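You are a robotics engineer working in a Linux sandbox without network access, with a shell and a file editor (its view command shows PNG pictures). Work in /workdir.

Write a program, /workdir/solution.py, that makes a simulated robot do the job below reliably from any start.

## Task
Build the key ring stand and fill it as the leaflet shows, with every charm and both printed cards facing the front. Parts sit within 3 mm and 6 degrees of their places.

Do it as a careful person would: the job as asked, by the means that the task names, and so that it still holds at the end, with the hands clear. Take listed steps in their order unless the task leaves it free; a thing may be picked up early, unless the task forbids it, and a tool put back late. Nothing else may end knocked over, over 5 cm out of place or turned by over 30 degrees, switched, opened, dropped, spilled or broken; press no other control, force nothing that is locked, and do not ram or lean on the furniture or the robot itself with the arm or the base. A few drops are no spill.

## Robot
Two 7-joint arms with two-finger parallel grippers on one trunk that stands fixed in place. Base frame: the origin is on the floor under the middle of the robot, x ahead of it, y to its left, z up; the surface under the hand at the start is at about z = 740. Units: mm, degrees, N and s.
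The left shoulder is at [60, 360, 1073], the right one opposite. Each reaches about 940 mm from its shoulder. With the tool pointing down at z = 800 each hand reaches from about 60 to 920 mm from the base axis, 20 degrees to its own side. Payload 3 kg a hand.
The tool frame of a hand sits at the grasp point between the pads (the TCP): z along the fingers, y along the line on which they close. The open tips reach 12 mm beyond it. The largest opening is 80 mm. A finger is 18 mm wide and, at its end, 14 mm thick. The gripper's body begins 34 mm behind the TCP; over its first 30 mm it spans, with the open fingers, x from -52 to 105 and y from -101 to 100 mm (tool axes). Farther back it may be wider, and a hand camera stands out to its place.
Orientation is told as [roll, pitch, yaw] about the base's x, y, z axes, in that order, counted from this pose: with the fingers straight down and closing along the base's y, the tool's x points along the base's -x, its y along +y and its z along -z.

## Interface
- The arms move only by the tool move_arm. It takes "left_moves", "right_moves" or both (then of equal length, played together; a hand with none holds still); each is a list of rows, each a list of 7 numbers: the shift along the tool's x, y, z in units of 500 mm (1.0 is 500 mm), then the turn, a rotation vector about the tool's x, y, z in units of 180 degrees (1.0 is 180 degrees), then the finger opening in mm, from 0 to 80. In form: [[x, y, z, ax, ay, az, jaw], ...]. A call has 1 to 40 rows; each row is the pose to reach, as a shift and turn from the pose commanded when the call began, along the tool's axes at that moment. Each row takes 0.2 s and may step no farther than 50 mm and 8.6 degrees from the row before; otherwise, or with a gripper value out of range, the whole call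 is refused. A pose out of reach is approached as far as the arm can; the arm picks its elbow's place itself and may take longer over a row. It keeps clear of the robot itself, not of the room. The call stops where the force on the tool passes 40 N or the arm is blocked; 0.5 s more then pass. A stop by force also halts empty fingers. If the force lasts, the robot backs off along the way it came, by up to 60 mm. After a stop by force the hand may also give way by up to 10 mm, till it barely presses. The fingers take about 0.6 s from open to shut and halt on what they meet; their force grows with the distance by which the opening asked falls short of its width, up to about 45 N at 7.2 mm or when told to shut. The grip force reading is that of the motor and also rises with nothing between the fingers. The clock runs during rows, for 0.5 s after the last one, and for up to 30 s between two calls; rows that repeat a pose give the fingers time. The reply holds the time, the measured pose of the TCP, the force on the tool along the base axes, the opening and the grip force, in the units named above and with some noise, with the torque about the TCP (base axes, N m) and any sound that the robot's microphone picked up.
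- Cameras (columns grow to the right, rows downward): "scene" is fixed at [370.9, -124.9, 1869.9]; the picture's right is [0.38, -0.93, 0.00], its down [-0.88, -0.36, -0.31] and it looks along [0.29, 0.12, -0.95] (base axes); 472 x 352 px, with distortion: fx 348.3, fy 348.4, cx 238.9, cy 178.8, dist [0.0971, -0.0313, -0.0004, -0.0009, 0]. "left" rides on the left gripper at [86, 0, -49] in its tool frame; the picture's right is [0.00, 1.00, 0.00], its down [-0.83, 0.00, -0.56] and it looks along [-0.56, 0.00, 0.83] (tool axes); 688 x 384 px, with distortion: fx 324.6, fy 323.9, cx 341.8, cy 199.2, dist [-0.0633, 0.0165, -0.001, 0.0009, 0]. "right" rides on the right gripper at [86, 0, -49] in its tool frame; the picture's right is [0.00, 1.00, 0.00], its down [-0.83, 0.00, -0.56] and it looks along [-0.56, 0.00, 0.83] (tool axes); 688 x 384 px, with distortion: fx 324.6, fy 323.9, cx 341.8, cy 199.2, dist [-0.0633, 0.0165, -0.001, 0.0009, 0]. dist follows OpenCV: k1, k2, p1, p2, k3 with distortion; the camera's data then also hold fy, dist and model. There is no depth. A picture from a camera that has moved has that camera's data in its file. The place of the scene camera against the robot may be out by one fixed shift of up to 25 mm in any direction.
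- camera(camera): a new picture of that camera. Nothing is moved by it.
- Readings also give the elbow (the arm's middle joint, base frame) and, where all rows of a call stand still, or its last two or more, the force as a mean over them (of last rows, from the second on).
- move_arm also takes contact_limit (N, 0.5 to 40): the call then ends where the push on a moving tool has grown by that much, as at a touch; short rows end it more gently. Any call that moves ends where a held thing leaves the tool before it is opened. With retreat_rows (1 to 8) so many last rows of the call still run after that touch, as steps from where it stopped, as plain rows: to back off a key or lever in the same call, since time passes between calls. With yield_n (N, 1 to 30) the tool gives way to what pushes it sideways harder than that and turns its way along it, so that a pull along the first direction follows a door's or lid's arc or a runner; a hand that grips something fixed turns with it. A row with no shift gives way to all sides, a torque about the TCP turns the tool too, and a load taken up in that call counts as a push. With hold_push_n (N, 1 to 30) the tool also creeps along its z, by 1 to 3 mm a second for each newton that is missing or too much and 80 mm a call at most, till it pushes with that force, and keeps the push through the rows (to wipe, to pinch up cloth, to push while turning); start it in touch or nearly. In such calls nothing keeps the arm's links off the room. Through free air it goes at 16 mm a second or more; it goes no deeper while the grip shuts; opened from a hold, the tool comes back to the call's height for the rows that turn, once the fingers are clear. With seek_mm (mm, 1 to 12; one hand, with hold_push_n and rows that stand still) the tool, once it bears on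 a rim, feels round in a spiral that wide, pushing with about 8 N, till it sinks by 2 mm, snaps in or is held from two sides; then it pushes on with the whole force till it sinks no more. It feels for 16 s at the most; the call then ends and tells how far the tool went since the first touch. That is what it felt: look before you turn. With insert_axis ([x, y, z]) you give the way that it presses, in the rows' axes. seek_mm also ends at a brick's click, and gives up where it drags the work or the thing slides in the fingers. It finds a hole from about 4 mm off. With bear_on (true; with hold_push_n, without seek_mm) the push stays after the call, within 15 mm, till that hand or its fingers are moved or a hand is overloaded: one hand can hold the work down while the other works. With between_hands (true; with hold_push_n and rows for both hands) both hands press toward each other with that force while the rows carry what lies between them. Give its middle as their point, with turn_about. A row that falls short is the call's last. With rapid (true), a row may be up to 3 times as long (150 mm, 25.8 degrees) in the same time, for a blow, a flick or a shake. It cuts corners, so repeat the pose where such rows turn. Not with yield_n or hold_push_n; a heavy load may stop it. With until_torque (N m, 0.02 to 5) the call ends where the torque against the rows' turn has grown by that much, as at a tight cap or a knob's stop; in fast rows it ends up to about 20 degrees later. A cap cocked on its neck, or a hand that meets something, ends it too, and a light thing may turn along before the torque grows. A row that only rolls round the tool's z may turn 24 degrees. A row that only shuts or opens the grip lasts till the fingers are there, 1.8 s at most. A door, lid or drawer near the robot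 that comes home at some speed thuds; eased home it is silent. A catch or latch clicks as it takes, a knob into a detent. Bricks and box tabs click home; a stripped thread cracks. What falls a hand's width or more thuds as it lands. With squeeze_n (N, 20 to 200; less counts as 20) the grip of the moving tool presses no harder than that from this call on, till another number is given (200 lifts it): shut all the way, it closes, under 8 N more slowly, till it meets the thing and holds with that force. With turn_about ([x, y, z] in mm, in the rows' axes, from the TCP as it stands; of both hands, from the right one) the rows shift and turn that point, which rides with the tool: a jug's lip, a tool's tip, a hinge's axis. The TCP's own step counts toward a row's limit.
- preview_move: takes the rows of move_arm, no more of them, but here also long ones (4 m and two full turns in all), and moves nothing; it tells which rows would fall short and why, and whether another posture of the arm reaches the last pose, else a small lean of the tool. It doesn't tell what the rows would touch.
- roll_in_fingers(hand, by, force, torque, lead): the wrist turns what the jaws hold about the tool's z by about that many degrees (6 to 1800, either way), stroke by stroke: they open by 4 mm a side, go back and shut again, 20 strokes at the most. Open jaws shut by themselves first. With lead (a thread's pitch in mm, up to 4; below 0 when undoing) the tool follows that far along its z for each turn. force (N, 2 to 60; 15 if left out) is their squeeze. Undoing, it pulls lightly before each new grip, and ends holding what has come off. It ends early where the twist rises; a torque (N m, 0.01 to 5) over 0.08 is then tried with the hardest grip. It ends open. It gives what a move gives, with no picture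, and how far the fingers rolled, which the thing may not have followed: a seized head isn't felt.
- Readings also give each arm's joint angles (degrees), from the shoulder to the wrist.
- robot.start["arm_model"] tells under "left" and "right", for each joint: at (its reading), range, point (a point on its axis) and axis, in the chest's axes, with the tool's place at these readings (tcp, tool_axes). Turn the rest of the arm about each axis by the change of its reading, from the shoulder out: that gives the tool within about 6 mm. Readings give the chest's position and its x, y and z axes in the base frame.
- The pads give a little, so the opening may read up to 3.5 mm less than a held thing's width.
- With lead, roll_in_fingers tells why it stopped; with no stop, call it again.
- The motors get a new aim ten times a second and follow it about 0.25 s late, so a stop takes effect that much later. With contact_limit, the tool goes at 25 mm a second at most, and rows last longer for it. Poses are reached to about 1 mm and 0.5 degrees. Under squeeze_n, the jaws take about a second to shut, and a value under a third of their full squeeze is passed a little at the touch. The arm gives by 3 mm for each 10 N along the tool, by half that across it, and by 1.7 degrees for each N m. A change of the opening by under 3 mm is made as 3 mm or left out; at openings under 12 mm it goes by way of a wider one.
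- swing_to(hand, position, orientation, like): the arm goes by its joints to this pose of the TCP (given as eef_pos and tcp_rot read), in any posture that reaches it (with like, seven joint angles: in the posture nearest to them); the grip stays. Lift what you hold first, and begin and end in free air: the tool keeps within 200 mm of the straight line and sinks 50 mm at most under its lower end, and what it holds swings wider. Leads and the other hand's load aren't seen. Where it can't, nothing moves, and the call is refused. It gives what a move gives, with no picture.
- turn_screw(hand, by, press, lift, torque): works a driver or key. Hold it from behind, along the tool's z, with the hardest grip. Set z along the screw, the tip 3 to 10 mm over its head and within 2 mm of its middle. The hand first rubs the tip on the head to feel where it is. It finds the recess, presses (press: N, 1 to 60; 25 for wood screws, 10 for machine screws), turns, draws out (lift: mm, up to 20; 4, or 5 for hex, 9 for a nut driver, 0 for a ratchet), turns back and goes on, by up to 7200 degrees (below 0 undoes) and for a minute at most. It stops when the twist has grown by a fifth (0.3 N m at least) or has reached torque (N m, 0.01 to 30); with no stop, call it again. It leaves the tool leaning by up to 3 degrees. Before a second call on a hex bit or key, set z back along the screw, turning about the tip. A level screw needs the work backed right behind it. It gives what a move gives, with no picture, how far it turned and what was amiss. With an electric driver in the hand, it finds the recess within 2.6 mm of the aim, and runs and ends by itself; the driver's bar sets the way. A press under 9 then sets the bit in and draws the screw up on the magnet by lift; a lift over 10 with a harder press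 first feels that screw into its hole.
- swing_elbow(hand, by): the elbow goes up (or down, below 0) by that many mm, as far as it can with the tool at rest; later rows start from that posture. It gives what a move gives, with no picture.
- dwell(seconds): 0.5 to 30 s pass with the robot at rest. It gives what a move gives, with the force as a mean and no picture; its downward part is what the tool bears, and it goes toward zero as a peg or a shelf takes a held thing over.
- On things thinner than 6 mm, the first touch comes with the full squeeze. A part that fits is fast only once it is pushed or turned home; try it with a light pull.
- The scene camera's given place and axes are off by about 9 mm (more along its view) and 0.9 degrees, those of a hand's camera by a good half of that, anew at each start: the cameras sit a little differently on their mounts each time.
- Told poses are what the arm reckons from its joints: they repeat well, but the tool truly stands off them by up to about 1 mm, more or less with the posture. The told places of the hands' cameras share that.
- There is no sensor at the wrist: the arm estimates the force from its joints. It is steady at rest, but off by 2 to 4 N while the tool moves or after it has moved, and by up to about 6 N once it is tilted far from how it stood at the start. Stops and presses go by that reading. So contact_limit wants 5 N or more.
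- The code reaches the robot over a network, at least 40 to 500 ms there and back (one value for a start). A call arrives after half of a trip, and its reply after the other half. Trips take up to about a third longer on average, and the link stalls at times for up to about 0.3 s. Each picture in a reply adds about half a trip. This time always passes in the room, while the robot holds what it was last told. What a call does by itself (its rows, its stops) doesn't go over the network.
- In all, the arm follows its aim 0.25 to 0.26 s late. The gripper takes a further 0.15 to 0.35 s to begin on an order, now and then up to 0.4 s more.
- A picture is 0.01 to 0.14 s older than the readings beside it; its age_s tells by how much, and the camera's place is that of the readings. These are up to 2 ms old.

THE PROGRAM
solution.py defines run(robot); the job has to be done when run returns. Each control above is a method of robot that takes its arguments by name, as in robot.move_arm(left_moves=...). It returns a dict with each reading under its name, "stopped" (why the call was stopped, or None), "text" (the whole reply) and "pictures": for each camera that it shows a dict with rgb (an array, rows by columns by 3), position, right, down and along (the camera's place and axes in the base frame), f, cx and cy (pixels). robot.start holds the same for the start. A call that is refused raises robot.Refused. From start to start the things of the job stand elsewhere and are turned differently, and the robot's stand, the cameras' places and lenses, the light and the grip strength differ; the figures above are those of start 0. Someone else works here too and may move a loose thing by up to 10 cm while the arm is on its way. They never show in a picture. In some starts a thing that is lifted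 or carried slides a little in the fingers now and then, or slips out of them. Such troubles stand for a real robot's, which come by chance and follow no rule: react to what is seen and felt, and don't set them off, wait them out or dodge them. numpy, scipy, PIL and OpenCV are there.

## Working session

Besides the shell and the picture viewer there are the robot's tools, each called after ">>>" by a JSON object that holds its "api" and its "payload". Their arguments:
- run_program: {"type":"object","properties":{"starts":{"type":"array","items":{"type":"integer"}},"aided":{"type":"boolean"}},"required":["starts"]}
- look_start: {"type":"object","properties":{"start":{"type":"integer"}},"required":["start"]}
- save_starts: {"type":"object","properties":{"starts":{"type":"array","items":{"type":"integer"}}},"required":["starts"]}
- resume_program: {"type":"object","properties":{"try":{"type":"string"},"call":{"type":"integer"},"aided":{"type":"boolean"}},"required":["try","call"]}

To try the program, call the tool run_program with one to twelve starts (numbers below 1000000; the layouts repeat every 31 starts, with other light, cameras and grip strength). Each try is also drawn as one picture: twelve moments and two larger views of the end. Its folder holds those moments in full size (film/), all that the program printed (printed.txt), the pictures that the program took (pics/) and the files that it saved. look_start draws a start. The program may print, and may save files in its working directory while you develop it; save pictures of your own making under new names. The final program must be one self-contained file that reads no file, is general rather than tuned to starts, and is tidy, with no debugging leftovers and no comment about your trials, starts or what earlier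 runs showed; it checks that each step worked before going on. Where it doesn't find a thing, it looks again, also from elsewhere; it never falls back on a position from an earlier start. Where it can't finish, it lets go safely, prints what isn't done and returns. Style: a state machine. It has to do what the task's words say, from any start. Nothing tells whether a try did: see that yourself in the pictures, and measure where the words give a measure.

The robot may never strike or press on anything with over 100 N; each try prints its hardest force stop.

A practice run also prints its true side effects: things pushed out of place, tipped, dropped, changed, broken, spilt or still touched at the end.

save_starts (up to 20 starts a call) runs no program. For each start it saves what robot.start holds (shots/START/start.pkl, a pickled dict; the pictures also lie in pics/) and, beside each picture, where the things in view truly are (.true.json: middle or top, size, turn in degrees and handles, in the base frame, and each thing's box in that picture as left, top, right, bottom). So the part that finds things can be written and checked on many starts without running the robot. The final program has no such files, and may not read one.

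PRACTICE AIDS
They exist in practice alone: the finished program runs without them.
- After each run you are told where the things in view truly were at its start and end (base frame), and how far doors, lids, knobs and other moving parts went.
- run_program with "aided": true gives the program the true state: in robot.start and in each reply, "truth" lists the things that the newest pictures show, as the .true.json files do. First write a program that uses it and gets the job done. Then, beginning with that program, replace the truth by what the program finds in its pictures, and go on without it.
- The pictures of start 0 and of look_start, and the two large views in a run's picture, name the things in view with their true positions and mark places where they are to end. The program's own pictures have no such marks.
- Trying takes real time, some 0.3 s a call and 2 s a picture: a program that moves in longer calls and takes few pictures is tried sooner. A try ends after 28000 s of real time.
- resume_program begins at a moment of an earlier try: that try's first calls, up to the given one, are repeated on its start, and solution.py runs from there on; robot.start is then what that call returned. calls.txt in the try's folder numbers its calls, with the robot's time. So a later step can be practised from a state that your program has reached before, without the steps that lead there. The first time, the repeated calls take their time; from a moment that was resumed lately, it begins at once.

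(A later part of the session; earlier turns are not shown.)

```bash
cd /workdir && sed -n 420,750p src/j_job.py
```

```text
            arm.move((place @ hold, SLOW))
            carrier.local = place
            if twisted or arm.gap > gap + 0.6:
                self.follow_twist(arm, carrier, square, arm.gap - gap)
                hold, twisted = inv(carrier.pose) @ arm.aim, arm.gap > gap + 0.6
            if np.linalg.norm(arm.force[:2]) > 12:
                break
        return self.end_drag(arm, carrier)

    def hoist(self):
        """Feet that hang over the board's edge would catch on it: the handle, canted in its slot, lifts them."""
        arm, start = self.plan.arm, self.plan.arm.aim
        foot = pose(*self.plan.part.pose[:3, 3]) @ pose(z=-SEAT_DEPTH / 2)
        canted = foot @ pose(pitch=7.5) @ inv(foot) @ start
        shift = self.plan.drag[-1] @ inv(self.base.pose)
        arm.move((canted, CREEP), (raised(canted, 5), CREEP), (shift @ raised(canted, 5), SLOW), (shift @ start, CREEP))
        self.base.local = self.plan.drag[-1]
        return self.end_drag(arm, self.base)

    def end_drag(self, arm, carrier):
        self.let_go(self.plan)
        if self.measure(arm.look(), carrier):
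            return State.CHOOSE
        self.missing = self.loose()
        return State.SEARCH

    def follow_twist(self, arm, carrier, hold, pried):
        """A dragged thing lags behind by as much as it pries the fingers open; a picture tells which way."""
        picture, results = arm.look(), []
        for way in (1, -1):
            carrier.local = levelled(carrier, arm.pose @ pose(yaw=way * (1.5 + 3.1 * max(pried, 0))) @ inv(hold))
            fit([picture], self.parts, {carrier: [4, 4, 1, 0.5, 0.5, 2]})
            results.append((support([picture], self.parts, [carrier], play=1.0), carrier.local))
        carrier.local = levelled(carrier, max(results, key=lambda result: result[0])[1])

    def let_go(self, plan, by=30):
        plan.arm.move(jaw=max(plan.opening, min(plan.arm.gap + 5, 80)))
        plan.arm.move((backed_off(plan.arm.aim, by), CAREFUL))

    def set_in(self):
        """Carries the held part over its seat, measures both, feels the part in and lets it go."""
        arm, part, seat = self.plan.arm, self.plan.part, self.plan.seat
        host, before = seat.host and seat.host.part, seat.pose
        self.travel(arm, raised(seat.pose @ inv(arm.grasp.local @ part.local), seat.depth + HOVER))
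        picture = self.look_holding(arm)
        if host and not self.measure(picture, host.root):
            return State.SEARCH
        if distance_between(seat.pose, before) > 5:
            return State.SET_IN
        target = self.seen_pose(picture, host)[0] @ seat.local if host and host.carrier else seat.pose
        unmoved, slid = self.refit(picture, arm.grasp, IN_FINGERS, SLID)
        if part.shape in CARDS and not self.plan.examined and unmoved < max(0.62, slid - 0.07):
            return State.EXAMINE
        if not self.feel_in(arm, target @ inv(arm.grasp.local @ part.local), seat):
            raise Trouble(f"the {seat.label} does not go in")
        part.put(seat.local, host, lean_of(part))
        self.let_go(self.plan)
        return State.CHECK

    def look_holding(self, arm, *watched):
        picture = arm.look(*watched)
        if self.plan.part.held and self.plan.arm.gap < EMPTY:
            raise Trouble(f"the {self.plan.part.name} is gone from the fingers")
        return picture

    def feel_in(self, arm, goal, seat):
        """Lowers the part a little past the rim, circles there until it sinks, and pushes it home."""
        def height():
            return arm.pose[2, 3] - goal[2, 3]

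        arm.move((raised(goal, seat.depth + 2.5), SLOW))
        aim = pose(*(arm.aim - arm.pose)[:2, 3] / 2) @ goal
        pressing = raised(aim, seat.depth - 5.5)
        arm.move((pressing, CREEP))
        for radius in self.plan.handling.circles:
            if seat.depth - 3.8 < height() < seat.depth + 2:
                drive({arm: [pose(yaw=angle) @ pose(radius) @ pose(yaw=-angle) @ pressing
                             for angle in range(0, 361, 45)] + [pressing]})
        if height() <= seat.depth - 3.8:
            for push in (2.5, 6) if not seat.drop else (-seat.drop,):
                arm.move((raised(aim, -push), CREEP))
                if height() < 2:
                    break
            if height() < seat.drop + 2.5 or (self.plan.attempts and height() < seat.depth / 2):
                arm.move((raised(aim, height() - 0.3), SLOW))
                return True
        arm.move((raised(aim, seat.depth + HOVER), SLOW))
        return False

    def check(self):
        """Makes sure from a picture that the part sits in its seat; for a card only one from the front will do."""
        arm, part, seat = self.plan.arm, self.plan.part, self.plan.seat
        if seat is part.origin and part.root is not self.base:
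            return State.CHOOSE
        at_a_glance = part.shape not in CARDS and self.astray(arm.look(), [part]) == []
        if not at_a_glance and self.astray(self.front_view(arm, part.middle[2]), [part]):
            return State.RECOVER
        self.tick_off(seat, part)
        return State.CHOOSE

    def tick_off(self, seat, part):
        if seat in self.due():
            seat.part = part
            print(f"{seat.label} is in")

    def front_view(self, arm, height):
        """A picture of the stand from the front that shows what is at this height."""
        self.travel(arm, arm.within_reach(levelled(self.base) @ tool(-170, 0, max(230, height - DECK_Z + 130), pitch=-25)))
        return arm.look()

    def astray(self, picture, parts):
        """Those parts of the stand that the picture does not show in their seats."""
        self.measure(picture, self.base)
        sights = [(part, *self.seen_pose(picture, part)) for part in parts]
        return [part for part, seen, quality in sights if quality < SEATED
                or distance_between(seen, part.pose) > 3.5 or angle_between(seen, part.pose) > 5]

    def retreat(self):
        """Takes an empty hand back from whatever it met; a part that was not between the fingers is looked for."""
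        missed = self.plan.arm.jaw == 0 and not self.plan.drag
        self.let_go(self.plan)
        return State.RECOVER if missed else State.CHOOSE

    def search(self):
        """Looks for things that are no longer where they were, first near those places, then all over."""
        pictures, sought = [], list(self.missing)
        holding = self.plan.arm if self.held_by(self.plan.arm) else None
        for attempt, (back, aside, yaw) in enumerate(((50, 0, 0), (0, 60, -90), (120, 120, -45), (120, -120, 0))):
            seen_from = []
            for x, y in sorted((part.pose[:2, 3] for part in self.missing), key=lambda place: place[1]):
                if all(abs(y - other) > 150 for other in seen_from):
                    seen_from.append(y)
                    arm = holding or (self.left if y > -100 else self.right)
                    view = tool(x - back, y + aside * arm.sign, 1080 if holding else 1030, yaw=yaw * arm.sign)
                    self.travel(arm, arm.within_reach(view))
                    pictures.append(self.look_holding(arm))
            for part in list(self.missing):
                near = np.clip(part.pose[:2, 3] + [[-130], [130]], *KIT_AREA)
                self.locate(pictures, part, near if attempt < 2 else KIT_AREA, last_known=True)
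            if not self.missing:
                self.just_found = sought
                return State.SET_IN if holding else State.CHOOSE
        raise Trouble(f"the {self.missing[0].name} is not to be found")

    def recover(self):
        """Looks for a fallen part: where it was last, where it came from and was to go, and then all over."""
        part = self.plan.part
        seats = [seat for seat in (part.origin, self.plan.seat) if seat and seat.host]
        expected = [seat.pose @ tipped(lean_of(part)) for seat in seats] + [part.pose]
        last, origin = part.middle[:2], part.origin.pose[:2, 3]
        back = np.clip(origin - last, -40, 40) if part.held else 0
        part.put(part.pose, None, fallen=True)
        others, seen_from = [other for other in self.parts if other is not part], []
        for spot in (last + back, origin, *(place[:2, 3] for place in expected), *SEARCH_SPOTS):
            if all(np.linalg.norm(spot - other) > 70 for other in seen_from):
                seen_from.append(spot)
                if self.find_near(spot, part, others, expected):
                    break
        else:
            print(f"the {part.name} is not to be found")
            self.parts = others
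            return State.CHOOSE
        self.just_found = [part]
        for seat, place in zip(seats, expected):
            if part.shape.coincide(place, part.pose, 4) and (part.shape not in CARDS or angle_between(place, part.pose) < 30):
                part.put(seat.local, seat.host.part, lean_of(part))
                self.tick_off(seat, part)
        return State.CHOOSE

    def find_near(self, spot, part, others, expected):
        """Looks at a spot from four sides; tells whether the fallen part lies there."""
        arm, size, pictures = self.left if spot[1] > -100 else self.right, np.ptp(part.shape.points, axis=0).max(), []
        part.local = pose(z=-ENDLESS)
        for yaw in (65, -20, -105, -190):
            view = arm.within_reach(tool(*spot, 940 if size < 150 else 1000, yaw=yaw * arm.sign))
            while view[2, 3] < ALOFT and room(obstacles(others), [view], 14)[0] < 20:
                view = arm.within_reach(raised(view, 15))
            self.travel(arm, view, jaw=14)
            pictures.append(arm.look())
        self.measure_around(pictures, others)
        reach = 100 + size / 2
        region = np.array([[*(spot - reach), TABLE_Z - 12], [*(spot + reach), 1000]])
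        found = find_fallen(pictures, self.parts, part, region, expected) >= WELL_SEEN
        if found and part.shape in CARDS:
            face_forward(part, sum(lettering(picture, self.parts, part) for picture in pictures))
        return found

    def measure_around(self, pictures, parts):
        """Fits anew what the pictures show of the loose things; one that has been knocked away is sought."""
        roots = [part for part in parts if part.carrier is None]
        for root in roots:
            if root.shape in PATTERNS and not root.fallen and 0 < support(pictures, parts, [root], 1.0, 400) < WELL_SEEN:
                self.missing = [root]
                self.locate(pictures, root, np.clip(root.pose[:2, 3] + [[-130], [130]], *KIT_AREA), last_known=True)
            elif root.shape in (BASE, HOLDER, RACK):
                root.local = levelled(root)
        fit(pictures, parts, {root: FIXED if root is self.table else LOOSE for root in roots}, search=False)

    def push(self):
        """Feels for the floor behind a card, and slides the card along with the finger tips."""
        plan, self.just_found = self.plan, []
        arm, start, end = plan.arm, plan.sweep[0], plan.sweep[-1]
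        self.pushes, plan.part.misses = self.pushes + 1, 0
        self.travel(arm, raised(start, 30), jaw=plan.opening)
        arm.look()
        arm.move((raised(start, 5), SLOW), (raised(start, -3.5), CREEP))
        felt = arm.pose[2, 3] - start[2, 3]
        skim = 0.6 if start[2, 3] > RACK_TOP - 4 else -0.3     # tips that rub on the rack would take it along
        height, back = felt + skim if felt > -2.3 else 0.0, pose(*(6 * unit((start - end)[:3, 3])))
        arm.move((raised(start, height), CREEP), (raised(end, height), SLOW))
        plan.part.local = back @ end @ inv(start) @ plan.part.local
        arm.move((back @ raised(end, 4), SLOW), (back @ raised(end, 30), CAREFUL))
        return State.RECOVER

    def pick_up(self):
        """Takes a fallen part as it lies."""
        plan, self.just_found = self.plan, []
        target = plan.taking
        self.travel(plan.arm, backed_off(plan.entry, 45 if lies_low(target) else 30), jaw=plan.opening)
        plan.arm.look()
        self.close_on(plan, target)
        self.book(plan, target)
        plan.arm.move((raised(target, SEAT_DEPTH + HOVER), SLOW))
        return State.EXAMINE if plan.part.shape in CARDS else State.REGRIP

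    def examine(self):
        """Shows both faces of a held card to the other camera, to tell its place in the fingers and its front."""
        arm, part = self.plan.arm, self.plan.part
        looker, shown = self.other(arm), MEETING @ tool(y=60 * arm.sign, roll=-50 * arm.sign)
        view = tool(pitch=-30, yaw=90 * arm.sign)
        view[:3, 3] = apply(shown, np.array([0, 0, 30])) - apply(view @ looker.mount, np.array([0, 0, 190]))
        self.park(looker)
        self.rise(arm)
        counts, places = 0, []
        for spin in (0, 180):
            if not (arm.swing(shown @ pose(yaw=spin)) and (spin or looker.swing(view))):
                raise Trouble(f"the {part.name} cannot be shown to the other hand")
            picture = self.look_holding(looker, arm)
            if find_in_fingers(picture, self.parts, part) < WELL_SEEN:
                raise Trouble(f"the {part.name} is not to be made out in the fingers")
            counts = counts + lettering(picture, self.parts, part)
            places.append(to_vector(arm.grasp.local))
        arm.grasp.local = from_vector(np.mean(places, axis=0))
        face_forward(part, counts)
        self.plan.examined = True
        looker.move((backed_off(view, 60), FAST))
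        return State.REGRIP

    def regrip(self):
        """Goes on to the seat if the grip allows that; otherwise the other hand is to take the part over."""
        plan, part = self.plan, self.plan.part
        plan = self.plan = replace(plan, grip=Grip(inv(part.pose) @ plan.arm.pose, plan.grip.width, 0))
        due = [seat for seat in self.due() if seat.wants == part.name]
        for seats in (due, halfway(due)):
            setting = best_plan(self.parts, settings(plan, seats), self.failed)
            if setting:
                self.plan = replace(setting, attempts=plan.attempts, examined=plan.examined)
                self.book(self.plan, plan.arm.pose)
                self.park(self.other(plan.arm))
                if plan.arm.aim[2, 3] > ALOFT:
                    seated = setting.seat.pose @ setting.grip.pose
                    plan.arm.swing(plan.arm.within_reach(raised(seated, MEETING[2, 3] - seated[2, 3])))
                return State.SET_IN
        self.relay = plan_hand_over(plan, self.arms, self.parts, due + halfway(due), self.failed)
        if self.relay is None or len(self.failed) > MOST_FAILURES:
            raise Trouble(f"no way to grip the {part.name} anew")
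        return State.HAND_OVER

    def hand_over(self):
        """Both hands meet in free air, and the empty one takes the part from the other."""
        giving, taking = self.plan, self.relay
        self.failed.append(taking.key)
        self.park(taking.arm)
        self.rise(giving.arm)
        for place in meetings(giving, taking):
            if all(plan.arm.swing(place @ backed_off(plan.hold, STAND_OFF)) for plan in (giving, taking)):
                break
        else:
            raise Trouble(f"the hands cannot meet at the {giving.part.name}")
        giving.arm.move((place @ giving.hold, CAREFUL))
        try:
            taking.arm.move((backed_off(taking.taking, 30), CAREFUL), jaw=taking.opening)
            self.look_holding(taking.arm, giving.arm)
            target = taking.taking
            self.close_on(taking, target)
            self.book(replace(taking, attempts=giving.attempts), target)
        finally:
            self.let_go(taking if self.plan is giving else giving, STAND_OFF)
        return State.REGRIP

    def inspect(self):
        """Looks the finished stand over from the front; a card that is not in its seat after all is sought again."""
        doubted = [seat.part for seat in self.seats]
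        for height in (DECK_Z, DECK_Z + 200):
            doubted = self.astray(self.front_view(self.left, height), doubted)
        for seat in self.seats:
            if seat.part in doubted and seat.part.shape in CARDS and self.setbacks < MOST_SETBACKS:
                self.plan, seat.part = replace(self.plan, part=seat.part, seat=seat), None
                self.setbacks += 4
                return State.RECOVER
        for part in doubted:
            print(f"a {part.name} may not be fully home")
        return State.FINISH

    def set_down(self):
        """Lays a part that is held in a way that leads nowhere on a free spot, to take it anew from there."""
        arm, part = self.plan.arm, self.plan.part
        hold, solids = inv(arm.pose) @ part.pose, obstacles(self.parts, arm)
        height = 4 + max(apply(hold, part.shape.points)[:, 2].max(), 12)
        spots = [self.board.pose @ tool(x, y, height, yaw=yaw)
                 for x in range(-110, 111, 20) for y in range(-380, 381, 40) for yaw in (0, 90)]
        spots = [spot for spot in spots if arm.margin(spot) > 10]
        spot = spots[room(solids, [raised(spot, 15) for spot in spots], 80, [(hold, part.shape.bulk)]).argmax()]
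        self.rise(arm)
        self.travel(arm, raised(spot, HOVER))
        arm.move((spot, CREEP))
        part.put(part.pose, None, fallen=True)
        self.let_go(self.plan)
        return State.RECOVER

    def finish(self):
        if self.plan and self.plan.part.held:
            self.set_down()
        for arm in self.arms:
            self.park(arm)


def run(robot):
    Job(robot).run()
```

```bash
cd /workdir && cat t61.py mk.py h1.py h.py && cat src/c_vision.py
```

```text
from rp import *
L=load('runs/042_start8');job=replay_job(L,47)
job.choose();part=job.plan.part
p0=picture(L,job,50);a=both(p0,job.parts,1,only=[part])
job.pick_up();job.regrip()
p=picture(L,job,56);b=both(p,job.parts,1,only=[part])
g=job.plan.arm.grasp
for dz in (0,6,12,18):
  for dx in (-8,0,8):
    g.local=pose(dx,0,dz);fit([p],job.parts,{g:[3,0.4,3,0.2,4,0.2]});print(dx,dz,to_vector(g.local).round(1),round(support([p],job.parts,[part]),2))
g.local=pose(4,0,12);fit([p],job.parts,{g:[3,0.4,3,0.2,4,0.2]})
save('v/p.png',np.vstack([a,b,both(p,job.parts,1,only=[part])]))
"""mk.py [final] | [stop N] [resume RUNDIR CALL] [hook FILE]"""
import sys,glob,pickle,base64
src=''.join(open(f).read() for f in sorted(glob.glob('/workdir/src/[a-y]_*.py')))
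a=sys.argv[1:]
if 'final' not in a:
    cfg=''
    if 'stop' in a: cfg+=f"_STOP_AFTER = {a[a.index('stop')+1]}\n"
    if 'hook' in a: cfg+=open(a[a.index('hook')+1]).read()+'\n'
    if 'resume' in a:
        d,c=a[a.index('resume')+1:][:2];L=pickle.load(open(d+'/log.pkl','rb'))
        print('snapshots at',list(L['snaps']))
        st=dict(L['log'][0][2]);st['pictures']={k:{kk:vv for kk,vv in v.items() if kk!='rgb'} for k,v in st['pictures'].items()}
        if 'scene' in a: L['snaps'][int(c)]=pickle.load(open(a[a.index('scene')+1],'rb'))[1]
        cfg+='_RESUME = %r\n'%base64.b64encode(pickle.dumps(dict(start=st,snap=L['snaps'][int(c)],call=int(c)))).decode()
    src+=open('/workdir/dev_tail.py').read().replace('#CONFIG\n',cfg)
open('/workdir/solution.py','w').write(src)
def _drop(job, R, row):
    """practice only: opens the fingers in the given row of the carry"""
    arm, seat, part = job.plan.arm, job.plan.seat, job.plan.part
    goal = raised(seat.pose @ inv(arm.grasp.local @ part.local), seat.depth + HOVER)
    path = arm.path(*plan_route(arm, job.parts, goal, arm.gap))[:row + 4]
    rows = [[*map(float, to_vector(inv(arm.aim) @ t) / np.repeat([500, 180], 3)), 0.0 if k < row else float(job.plan.opening)] for k, t in enumerate(path)]
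    arm.read(R.move_arm(**{arm.side + '_moves': rows})); arm.aim = path[-1]
    arm.move(jaw=0)
    print('DROPPED', part.name, 'row', row, 'at', path[min(row + 1, len(path) - 1)][:3, 3].round())
    raise Stopped('artificial drop')
def _HOOK(job, R):
    rng = np.random.default_rng(_SEED + int(R.start['left_eef_pos'][0] * 10))
    inner = job.set_in; dropped = []
    which = _WHICH(rng)
    def set_in():
        part = job.plan.part
        if part in dropped or not which(part, len(dropped)): return inner()
        dropped.append(part)
        _drop(job, R, int(rng.integers(*_ROWS)))
    job.set_in = set_in

_HOOK0 = _HOOK
def _HOOK(job, R):
    _HOOK0(job, R)
    inner = job.choose
    def choose():
        if all(s.part or s.put_off for s in job.seats[:7]) and not any(p.fallen and p.shape is not SIGN for p in job.parts): return None
        return inner()
    job.choose = choose
_SEED=11;_ROWS=(0,8);MOST_SETBACKS=25
def _WHICH(rng):
    u={}
    return lambda part,n: part.shape is SIGN or (part.shape in (SIDE,POST,RAIL) and u.setdefault(id(part),rng.random())<0.5)
def _drop(job, R, row):
    """practice only: opens the fingers in the given row of the carry"""
    arm, seat, part = job.plan.arm, job.plan.seat, job.plan.part
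    goal = raised(seat.pose @ inv(arm.grasp.local @ part.local), seat.depth + HOVER)
    path = arm.path(*plan_route(arm, job.parts, goal, arm.gap))[:row + 4]
    rows = [[*map(float, to_vector(inv(arm.aim) @ t) / np.repeat([500, 180], 3)), 0.0 if k < row else float(job.plan.opening)] for k, t in enumerate(path)]
    arm.read(R.move_arm(**{arm.side + '_moves': rows})); arm.aim = path[-1]
    arm.move(jaw=0)
    print('DROPPED', part.name, 'row', row, 'at', path[min(row + 1, len(path) - 1)][:3, 3].round())
    raise Stopped('artificial drop')
def _HOOK(job, R):
    rng = np.random.default_rng(_SEED + int(R.start['left_eef_pos'][0] * 10))
    inner = job.set_in; dropped = []
    which = _WHICH(rng)
    def set_in():
        part = job.plan.part
        if part in dropped or not which(part, len(dropped)): return inner()
        dropped.append(part)
        _drop(job, R, int(rng.integers(*_ROWS)))
    job.set_in = set_in
_HOOK0 = _HOOK
def _HOOK(job, R):
    _HOOK0(job, R)
    inner = job.plans
    def plans(due):
        best = lambda o: best_plan(job.parts, o, job.failed)
        for part in [p for p in job.parts if p.fallen and p.misses < 2 and any(s.wants == p.name for s in due)]:
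            yield best(transfers(job.arms, [part], [seat for seat in due if seat.wants == part.name]))
            yield best(pick_ups(job.arms, job.parts, part))
            yield best(scoops(job.arms, job.parts, part))
            yield best(pushes(job.arms, job.parts, part, job.rack, job.table.pose[0, 3]))
        yield from inner(due)
    job.plans = plans
_SEED=2;_ROWS=(3,6);MOST_SETBACKS=20;MOST_PUSHES=25
def _WHICH(rng): return lambda part,n: part.shape is KEY_RING and part.origin.host.part.shape is RACK and n<5
# -------------------------------------------------------------------------------------- vision

def told_pose(data):
    """The pose of a camera as the robot tells it."""
    matrix = pose(*data["position"])
    axes = np.array([data["right"], data["down"], data["along"]], float).T
    matrix[:3, :3] = Rotation.from_matrix(axes).as_matrix()
    return matrix


class Picture:
    """A picture of a hand camera, placed by the arm's own readings and the camera's fitted mount."""

    def __init__(self, data, arm, watched=()):
        self.arm, self.hand = arm, arm.pose
        self.hands = [each.fingers() for each in (arm, *watched)]
        self.rgb = data["rgb"].astype(np.float32)
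        self.focal = np.array([data["f"], data.get("fy", data["f"])])
        self.centre = np.array([data["cx"], data["cy"]])
        self.distortion = data.get("dist", np.zeros(5))
        smooth = cv2.GaussianBlur(self.rgb, (0, 0), 0.6)
        self.slopes = [cv2.Sobel(smooth, cv2.CV_32F, *order, scale=1 / 8) for order in ((1, 0), (0, 1))]

    @property
    def camera(self):
        return self.hand @ self.arm.mount

    def project(self, points):
        """Pixel places of points, and whether they lie in the picture."""
        local = apply(inv(self.camera), points)
        depth = np.maximum(local[..., 2], 1.0)
        x, y = np.clip(local[..., 0] / depth, -3, 3), np.clip(local[..., 1] / depth, -3, 3)
        k1, k2, p1, p2, k3 = self.distortion
        r = x * x + y * y
        radial = 1 + r * (k1 + r * (k2 + r * k3))
        bent = np.stack([x * radial + 2 * p1 * x * y + p2 * (r + 2 * x * x),
                         y * radial + 2 * p2 * x * y + p1 * (r + 2 * y * y)], -1)
        pixels = bent * self.focal + self.centre
        size = np.array(self.rgb.shape[1::-1])
        return pixels, (local[..., 2] > 10) & ((pixels > 3) & (pixels < size - 4)).all(-1) & (r < 2)

    def rays(self, pixels):
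        """The directions in which these pixels look."""
        lens = np.array([[self.focal[0], 0, self.centre[0]], [0, self.focal[1], self.centre[1]], [0, 0, 1]])
        flat = cv2.undistortPoints(pixels.reshape(-1, 1, 2).astype(float), lens, np.array(self.distortion, float))
        return unit(np.insert(flat.reshape(pixels.shape), 2, 1, axis=-1)) @ self.camera[:3, :3].T

    @property
    def fingers_row(self):
        """The row of the picture at which the fingers begin."""
        return int(self.project(apply(self.hand, np.array([9.0, 0, 13])))[0][1])

    def occluders(self, parts):
        return Solids(self.hands + [(part.pose, part.shape.bulk) for part in parts if part.shape not in GROUND])


def sample(image, pixels, method=cv2.INTER_LINEAR):
    pixels = pixels.astype(np.float32)
    return cv2.remap(image, pixels[..., 0], pixels[..., 1], method, borderMode=cv2.BORDER_REPLICATE)


class Edges:
    """The edge points of one part that a picture should show, and how they move in it."""

    def __init__(self, picture, part, occluders):
        self.picture, self.part = picture, part
        shape, frame, eye = part.shape, part.pose, picture.camera[:3, 3]
        sight = apply(inv(frame), eye) - shape.points
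        scale = picture.focal[0] / np.linalg.norm(sight, axis=1)
        facing = np.einsum("nfk,nk->nf", shape.normals, unit(sight))
        wide_faces = (facing * shape.widths * scale[:, None] > 2.5).all(1)
        outline = (facing > 0).sum(1) == 1
        sideways = np.abs((unit(sight) * shape.along).sum(1)) < 0.96
        points = apply(frame, shape.points)
        keep = np.flatnonzero((outline | wide_faces) & sideways & picture.project(points)[1])
        keep = keep[~occluders.hide(apply(frame, shape.lookouts[keep]), eye)]
        self.points, self.strand = points[keep], shape.strand[keep]
        self.trust = 2 / (1 + np.bincount(self.strand, minlength=1)[self.strand] / 8)   # one edge's points err alike
        self.pixels = picture.project(self.points)[0]
        motion = np.stack([picture.project(self.points + 0.01 * axis)[0] - self.pixels for axis in np.eye(3)], -1)
        self.tangent = unit(np.einsum("nik,nk->ni", motion, shape.along[keep] @ frame[:3, :3].T))
        self.normal = self.tangent[:, ::-1] * [1, -1]
        self.gradient = np.einsum("ni,nik->nk", self.normal, motion) / 0.01

    def jacobian(self, frame):
        """Pixels across the edge for each mm and degree of motion in the given frame."""
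        turning = np.radians(np.cross(self.points - frame[:3, 3], self.gradient))
        return np.c_[self.gradient @ frame[:3, :3], turning @ frame[:3, :3]]

    def strength(self, offsets):
        """How strong a like-directed edge is at these offsets across each point, from 0 to 1."""
        if not len(self.points):
            return np.zeros((0, len(offsets)))
        pixels = self.pixels[:, None] + offsets[:, None] * self.normal[:, None]
        du, dv = (sample(slope, pixels, cv2.INTER_CUBIC) for slope in self.picture.slopes)
        across, along = (np.linalg.norm(du * way[:, None, :1] + dv * way[:, None, 1:], axis=2)
                         for way in (self.normal, self.tangent))
        contrast = np.maximum(np.sqrt(np.maximum(across ** 2 - 2 * along ** 2, 0)) - 1.0, 0)
        return contrast / (contrast + 8.0)

    def hits(self, play=0.0):
        """For each point, whether the picture has an edge on it, give or take play mm."""
        offsets, window = np.arange(-7, 7.1, 0.5), np.hypot(1, play * np.linalg.norm(self.gradient, axis=1))
        measured, weight = nearest_peaks(self.strength(offsets), offsets, 0 * window, window[:, None])
        return (np.abs(measured) < window) & (weight > 0.15)


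def nearest_peaks(strength, offsets, expected, window):
    """For each point the offset and strength of the best edge near the expected offset."""
    before, here, after = strength[:, :-2], strength[:, 1:-1], strength[:, 2:]
    merit = np.where((here > before) & (here >= after), here, 0)
    merit = merit * np.exp(-0.5 * ((offsets[1:-1] - expected[:, None]) / window) ** 2)
    rows, best = np.arange(len(strength)), merit.argmax(1)
    a, b, c = before[rows, best], here[rows, best], after[rows, best]
    between = np.clip(0.5 * (a - c) / np.minimum(a - 2 * b + c, -1e-9), -0.5, 0.5)
    found = merit[rows, best] > 0.02
    return offsets[1 + best] + between * (offsets[1] - offsets[0]), np.where(found, b, 0)


def best_step(jacobian, strength, offsets):
    """Searches the whole range of doubt (one unit per unknown) for the step that meets most edges."""
    random = np.random.default_rng(0)
    rows = random.permutation(len(jacobian))[:700]
    jacobian, strength = jacobian[rows], strength[rows]
    mean, spread = np.zeros(jacobian.shape[1]), np.eye(jacobian.shape[1])
    for blur in (4, 3, 3, 2, 2, 1, 1):
        steps = random.multivariate_normal(mean, spread, 1200)
        columns = np.rint((steps @ jacobian.T - offsets[0]) / (offsets[1] - offsets[0])).astype(int)
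        met = gaussian_filter1d(strength, blur, axis=1)[np.arange(len(rows)), columns.clip(0, len(offsets) - 1)]
        elite = steps[np.argsort(0.2 * (steps ** 2).sum(1) - met.sum(1))[:30]]
        mean, spread = elite.mean(0), 2 * np.cov(elite.T) + 1e-4 * np.eye(len(mean))
    return elite[0]


def fit(pictures, parts, doubts, camera_doubt=None, search=True):
    """Moves parts, each with all that rides on it, until their edges lie on those of the pictures.

    doubts maps each free part to the likely error of its pose along and about its own axes. With
    camera_doubt the mount of the pictures' camera is fitted along with them.
    """
    arm, free = pictures[0].arm, list(doubts)
    priors = [part.local for part in free] + [arm.mount]
    scale = np.concatenate([*doubts.values(), np.zeros(6) if camera_doubt is None else camera_doubt])
    total = np.zeros(len(scale))
    for searching in ([True] if search else []) + [False, False]:
        found, blocks = [], []
        for picture in pictures:
            occluders = picture.occluders(parts)
            for part in parts:
                if any(part.rides_on(mover) for mover in free):
                    edges = Edges(picture, part, occluders)
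                    found.append(edges)
                    blocks.append(np.hstack([edges.jacobian(mover.pose) * part.rides_on(mover) for mover in free]
                                            + [-edges.jacobian(picture.camera)]))
        jacobian = np.vstack(blocks) * scale
        if len(jacobian) < 6:
            return
        reach = np.clip(3 * np.percentile(np.linalg.norm(jacobian, axis=1), 90), 6, 45) if searching else 6
        offsets = np.arange(-reach, reach, 0.5)
        strength = np.vstack([edges.strength(offsets) for edges in found])
        trust = np.concatenate([edges.trust for edges in found])
        step = best_step(jacobian, strength * trust[:, None], offsets) if searching else np.zeros(len(scale))
        for window in (2.0, 1.5, 1.0, 1.0):
            measured, weight = nearest_peaks(strength, offsets, jacobian @ step, window)
            weight = trust * weight / (1 + (2 * (measured - jacobian @ step) / window) ** 2)
            normal = jacobian.T @ (jacobian * weight[:, None]) + np.eye(len(scale))
            step = np.linalg.solve(normal, jacobian.T @ (weight * measured) - total)
        total += step
        *locals_, arm.mount = (prior @ from_vector(change)
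                               for prior, change in zip(priors, (total * scale).reshape(-1, 6)))
        for part, local in zip(free, locals_):
            part.local = local


def support(pictures, parts, wanted, play=0.0, fewest=10):
    """The share of the wanted parts' visible edges that the pictures show."""
    hits = np.concatenate([Edges(picture, part, picture.occluders(parts)).hits(play) for picture in pictures for part in wanted])
    return float(hits.mean()) if len(hits) >= fewest else 0.0
```

```bash
cd /workdir && cp -r src src_bak_ctx10 && cat ed.py && cat rp.py | head -120
```

```text
def sub(f,a,b,n=1):
    f='/workdir/src/'+f if not f.startswith('/') else f
    s=open(f).read();assert s.count(a)>=1,(f,a);open(f,'w').write(s.replace(a,b) if n==0 else s.replace(a,b,n))
def between(f,a,b,new):
    f='/workdir/src/'+f;s=open(f).read();i=s.index(a);j=s.index(b,i);open(f,'w').write(s[:i]+new+s[j:])
# offline replay of a logged run with the current sources
from devlib import *
def load(d): return pickle.load(open(d+'/log.pkl','rb'))
exec(open('/workdir/dev_tail.py').read().split('_fit, _support = fit')[0].replace("globals().items()","list(globals().items())"))
import builtins;print=builtins.print
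class Dummy:
    Refused=KeyError
    def __init__(s,start): s.start=start
def job_at(L,call):
    job=Job(Dummy(L['log'][0][2]));_restore(job,L['snaps'][call]);return job
def reply(L,call): return L['log'][call-L['offset']][2]
def picture(L,job,call):
    side=L['log'][call-L['offset']][1]['camera'];arm=job.left if side=='left' else job.right
    for c in range(call,L['offset'],-1):
        if L['log'][c-L['offset']][0]!='camera': arm.read(reply(L,c));break
    return Picture(reply(L,call)['pictures'][side],arm)
def resurvey(L):
    """survey with the current sources from the logged pictures"""
    class Rep:
        Refused=KeyError
        def __init__(s): s.start=L['log'][0][2];s.i=0
        def __getattr__(s,name):
            def f(**k):
                while True:
                    s.i+=1;n,a,r=L['log'][s.i]
                    if n==name: return r
            return f
    job=Job(Rep());job.survey();return job
def gam(im,g=.7): return (255*(im/255.)**g).astype(np.uint8)
def both(p,parts,s,crop=None,only=None):
    a=overlay(p,parts,s=s,crop=crop,only=only);r=overlay(p,parts,s=s,crop=crop,only=[Part('',SIDE,pose(z=1e5))])
    return gam(np.hstack([r,a]) if a.shape[1]<=900 else np.vstack([r,a]))
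restore=_restore;snapshot=_snapshot
def last_pictures(L,job,c,n=4):
    cs=[k for k in range(L['offset']+1,c+1) if L['log'][k-L['offset']][0]=='camera'][-n:]
    return [picture(L,job,k) for k in cs]
class Replay:
    """returns the logged replies, by kind, from a call on"""
    Refused=KeyError
    def __init__(s,L,call): s.L,s.i,s.start=L,call-L['offset'],L['log'][0][2]
    def __getattr__(s,name):
        def f(**k):
            while True:
                s.i+=1;n,a,r=s.L['log'][s.i]
                if n==name: return r
        return f
def replay_job(L,call):
    job=Job(Replay(L,call));_restore(job,L['snaps'][call]);return job
```

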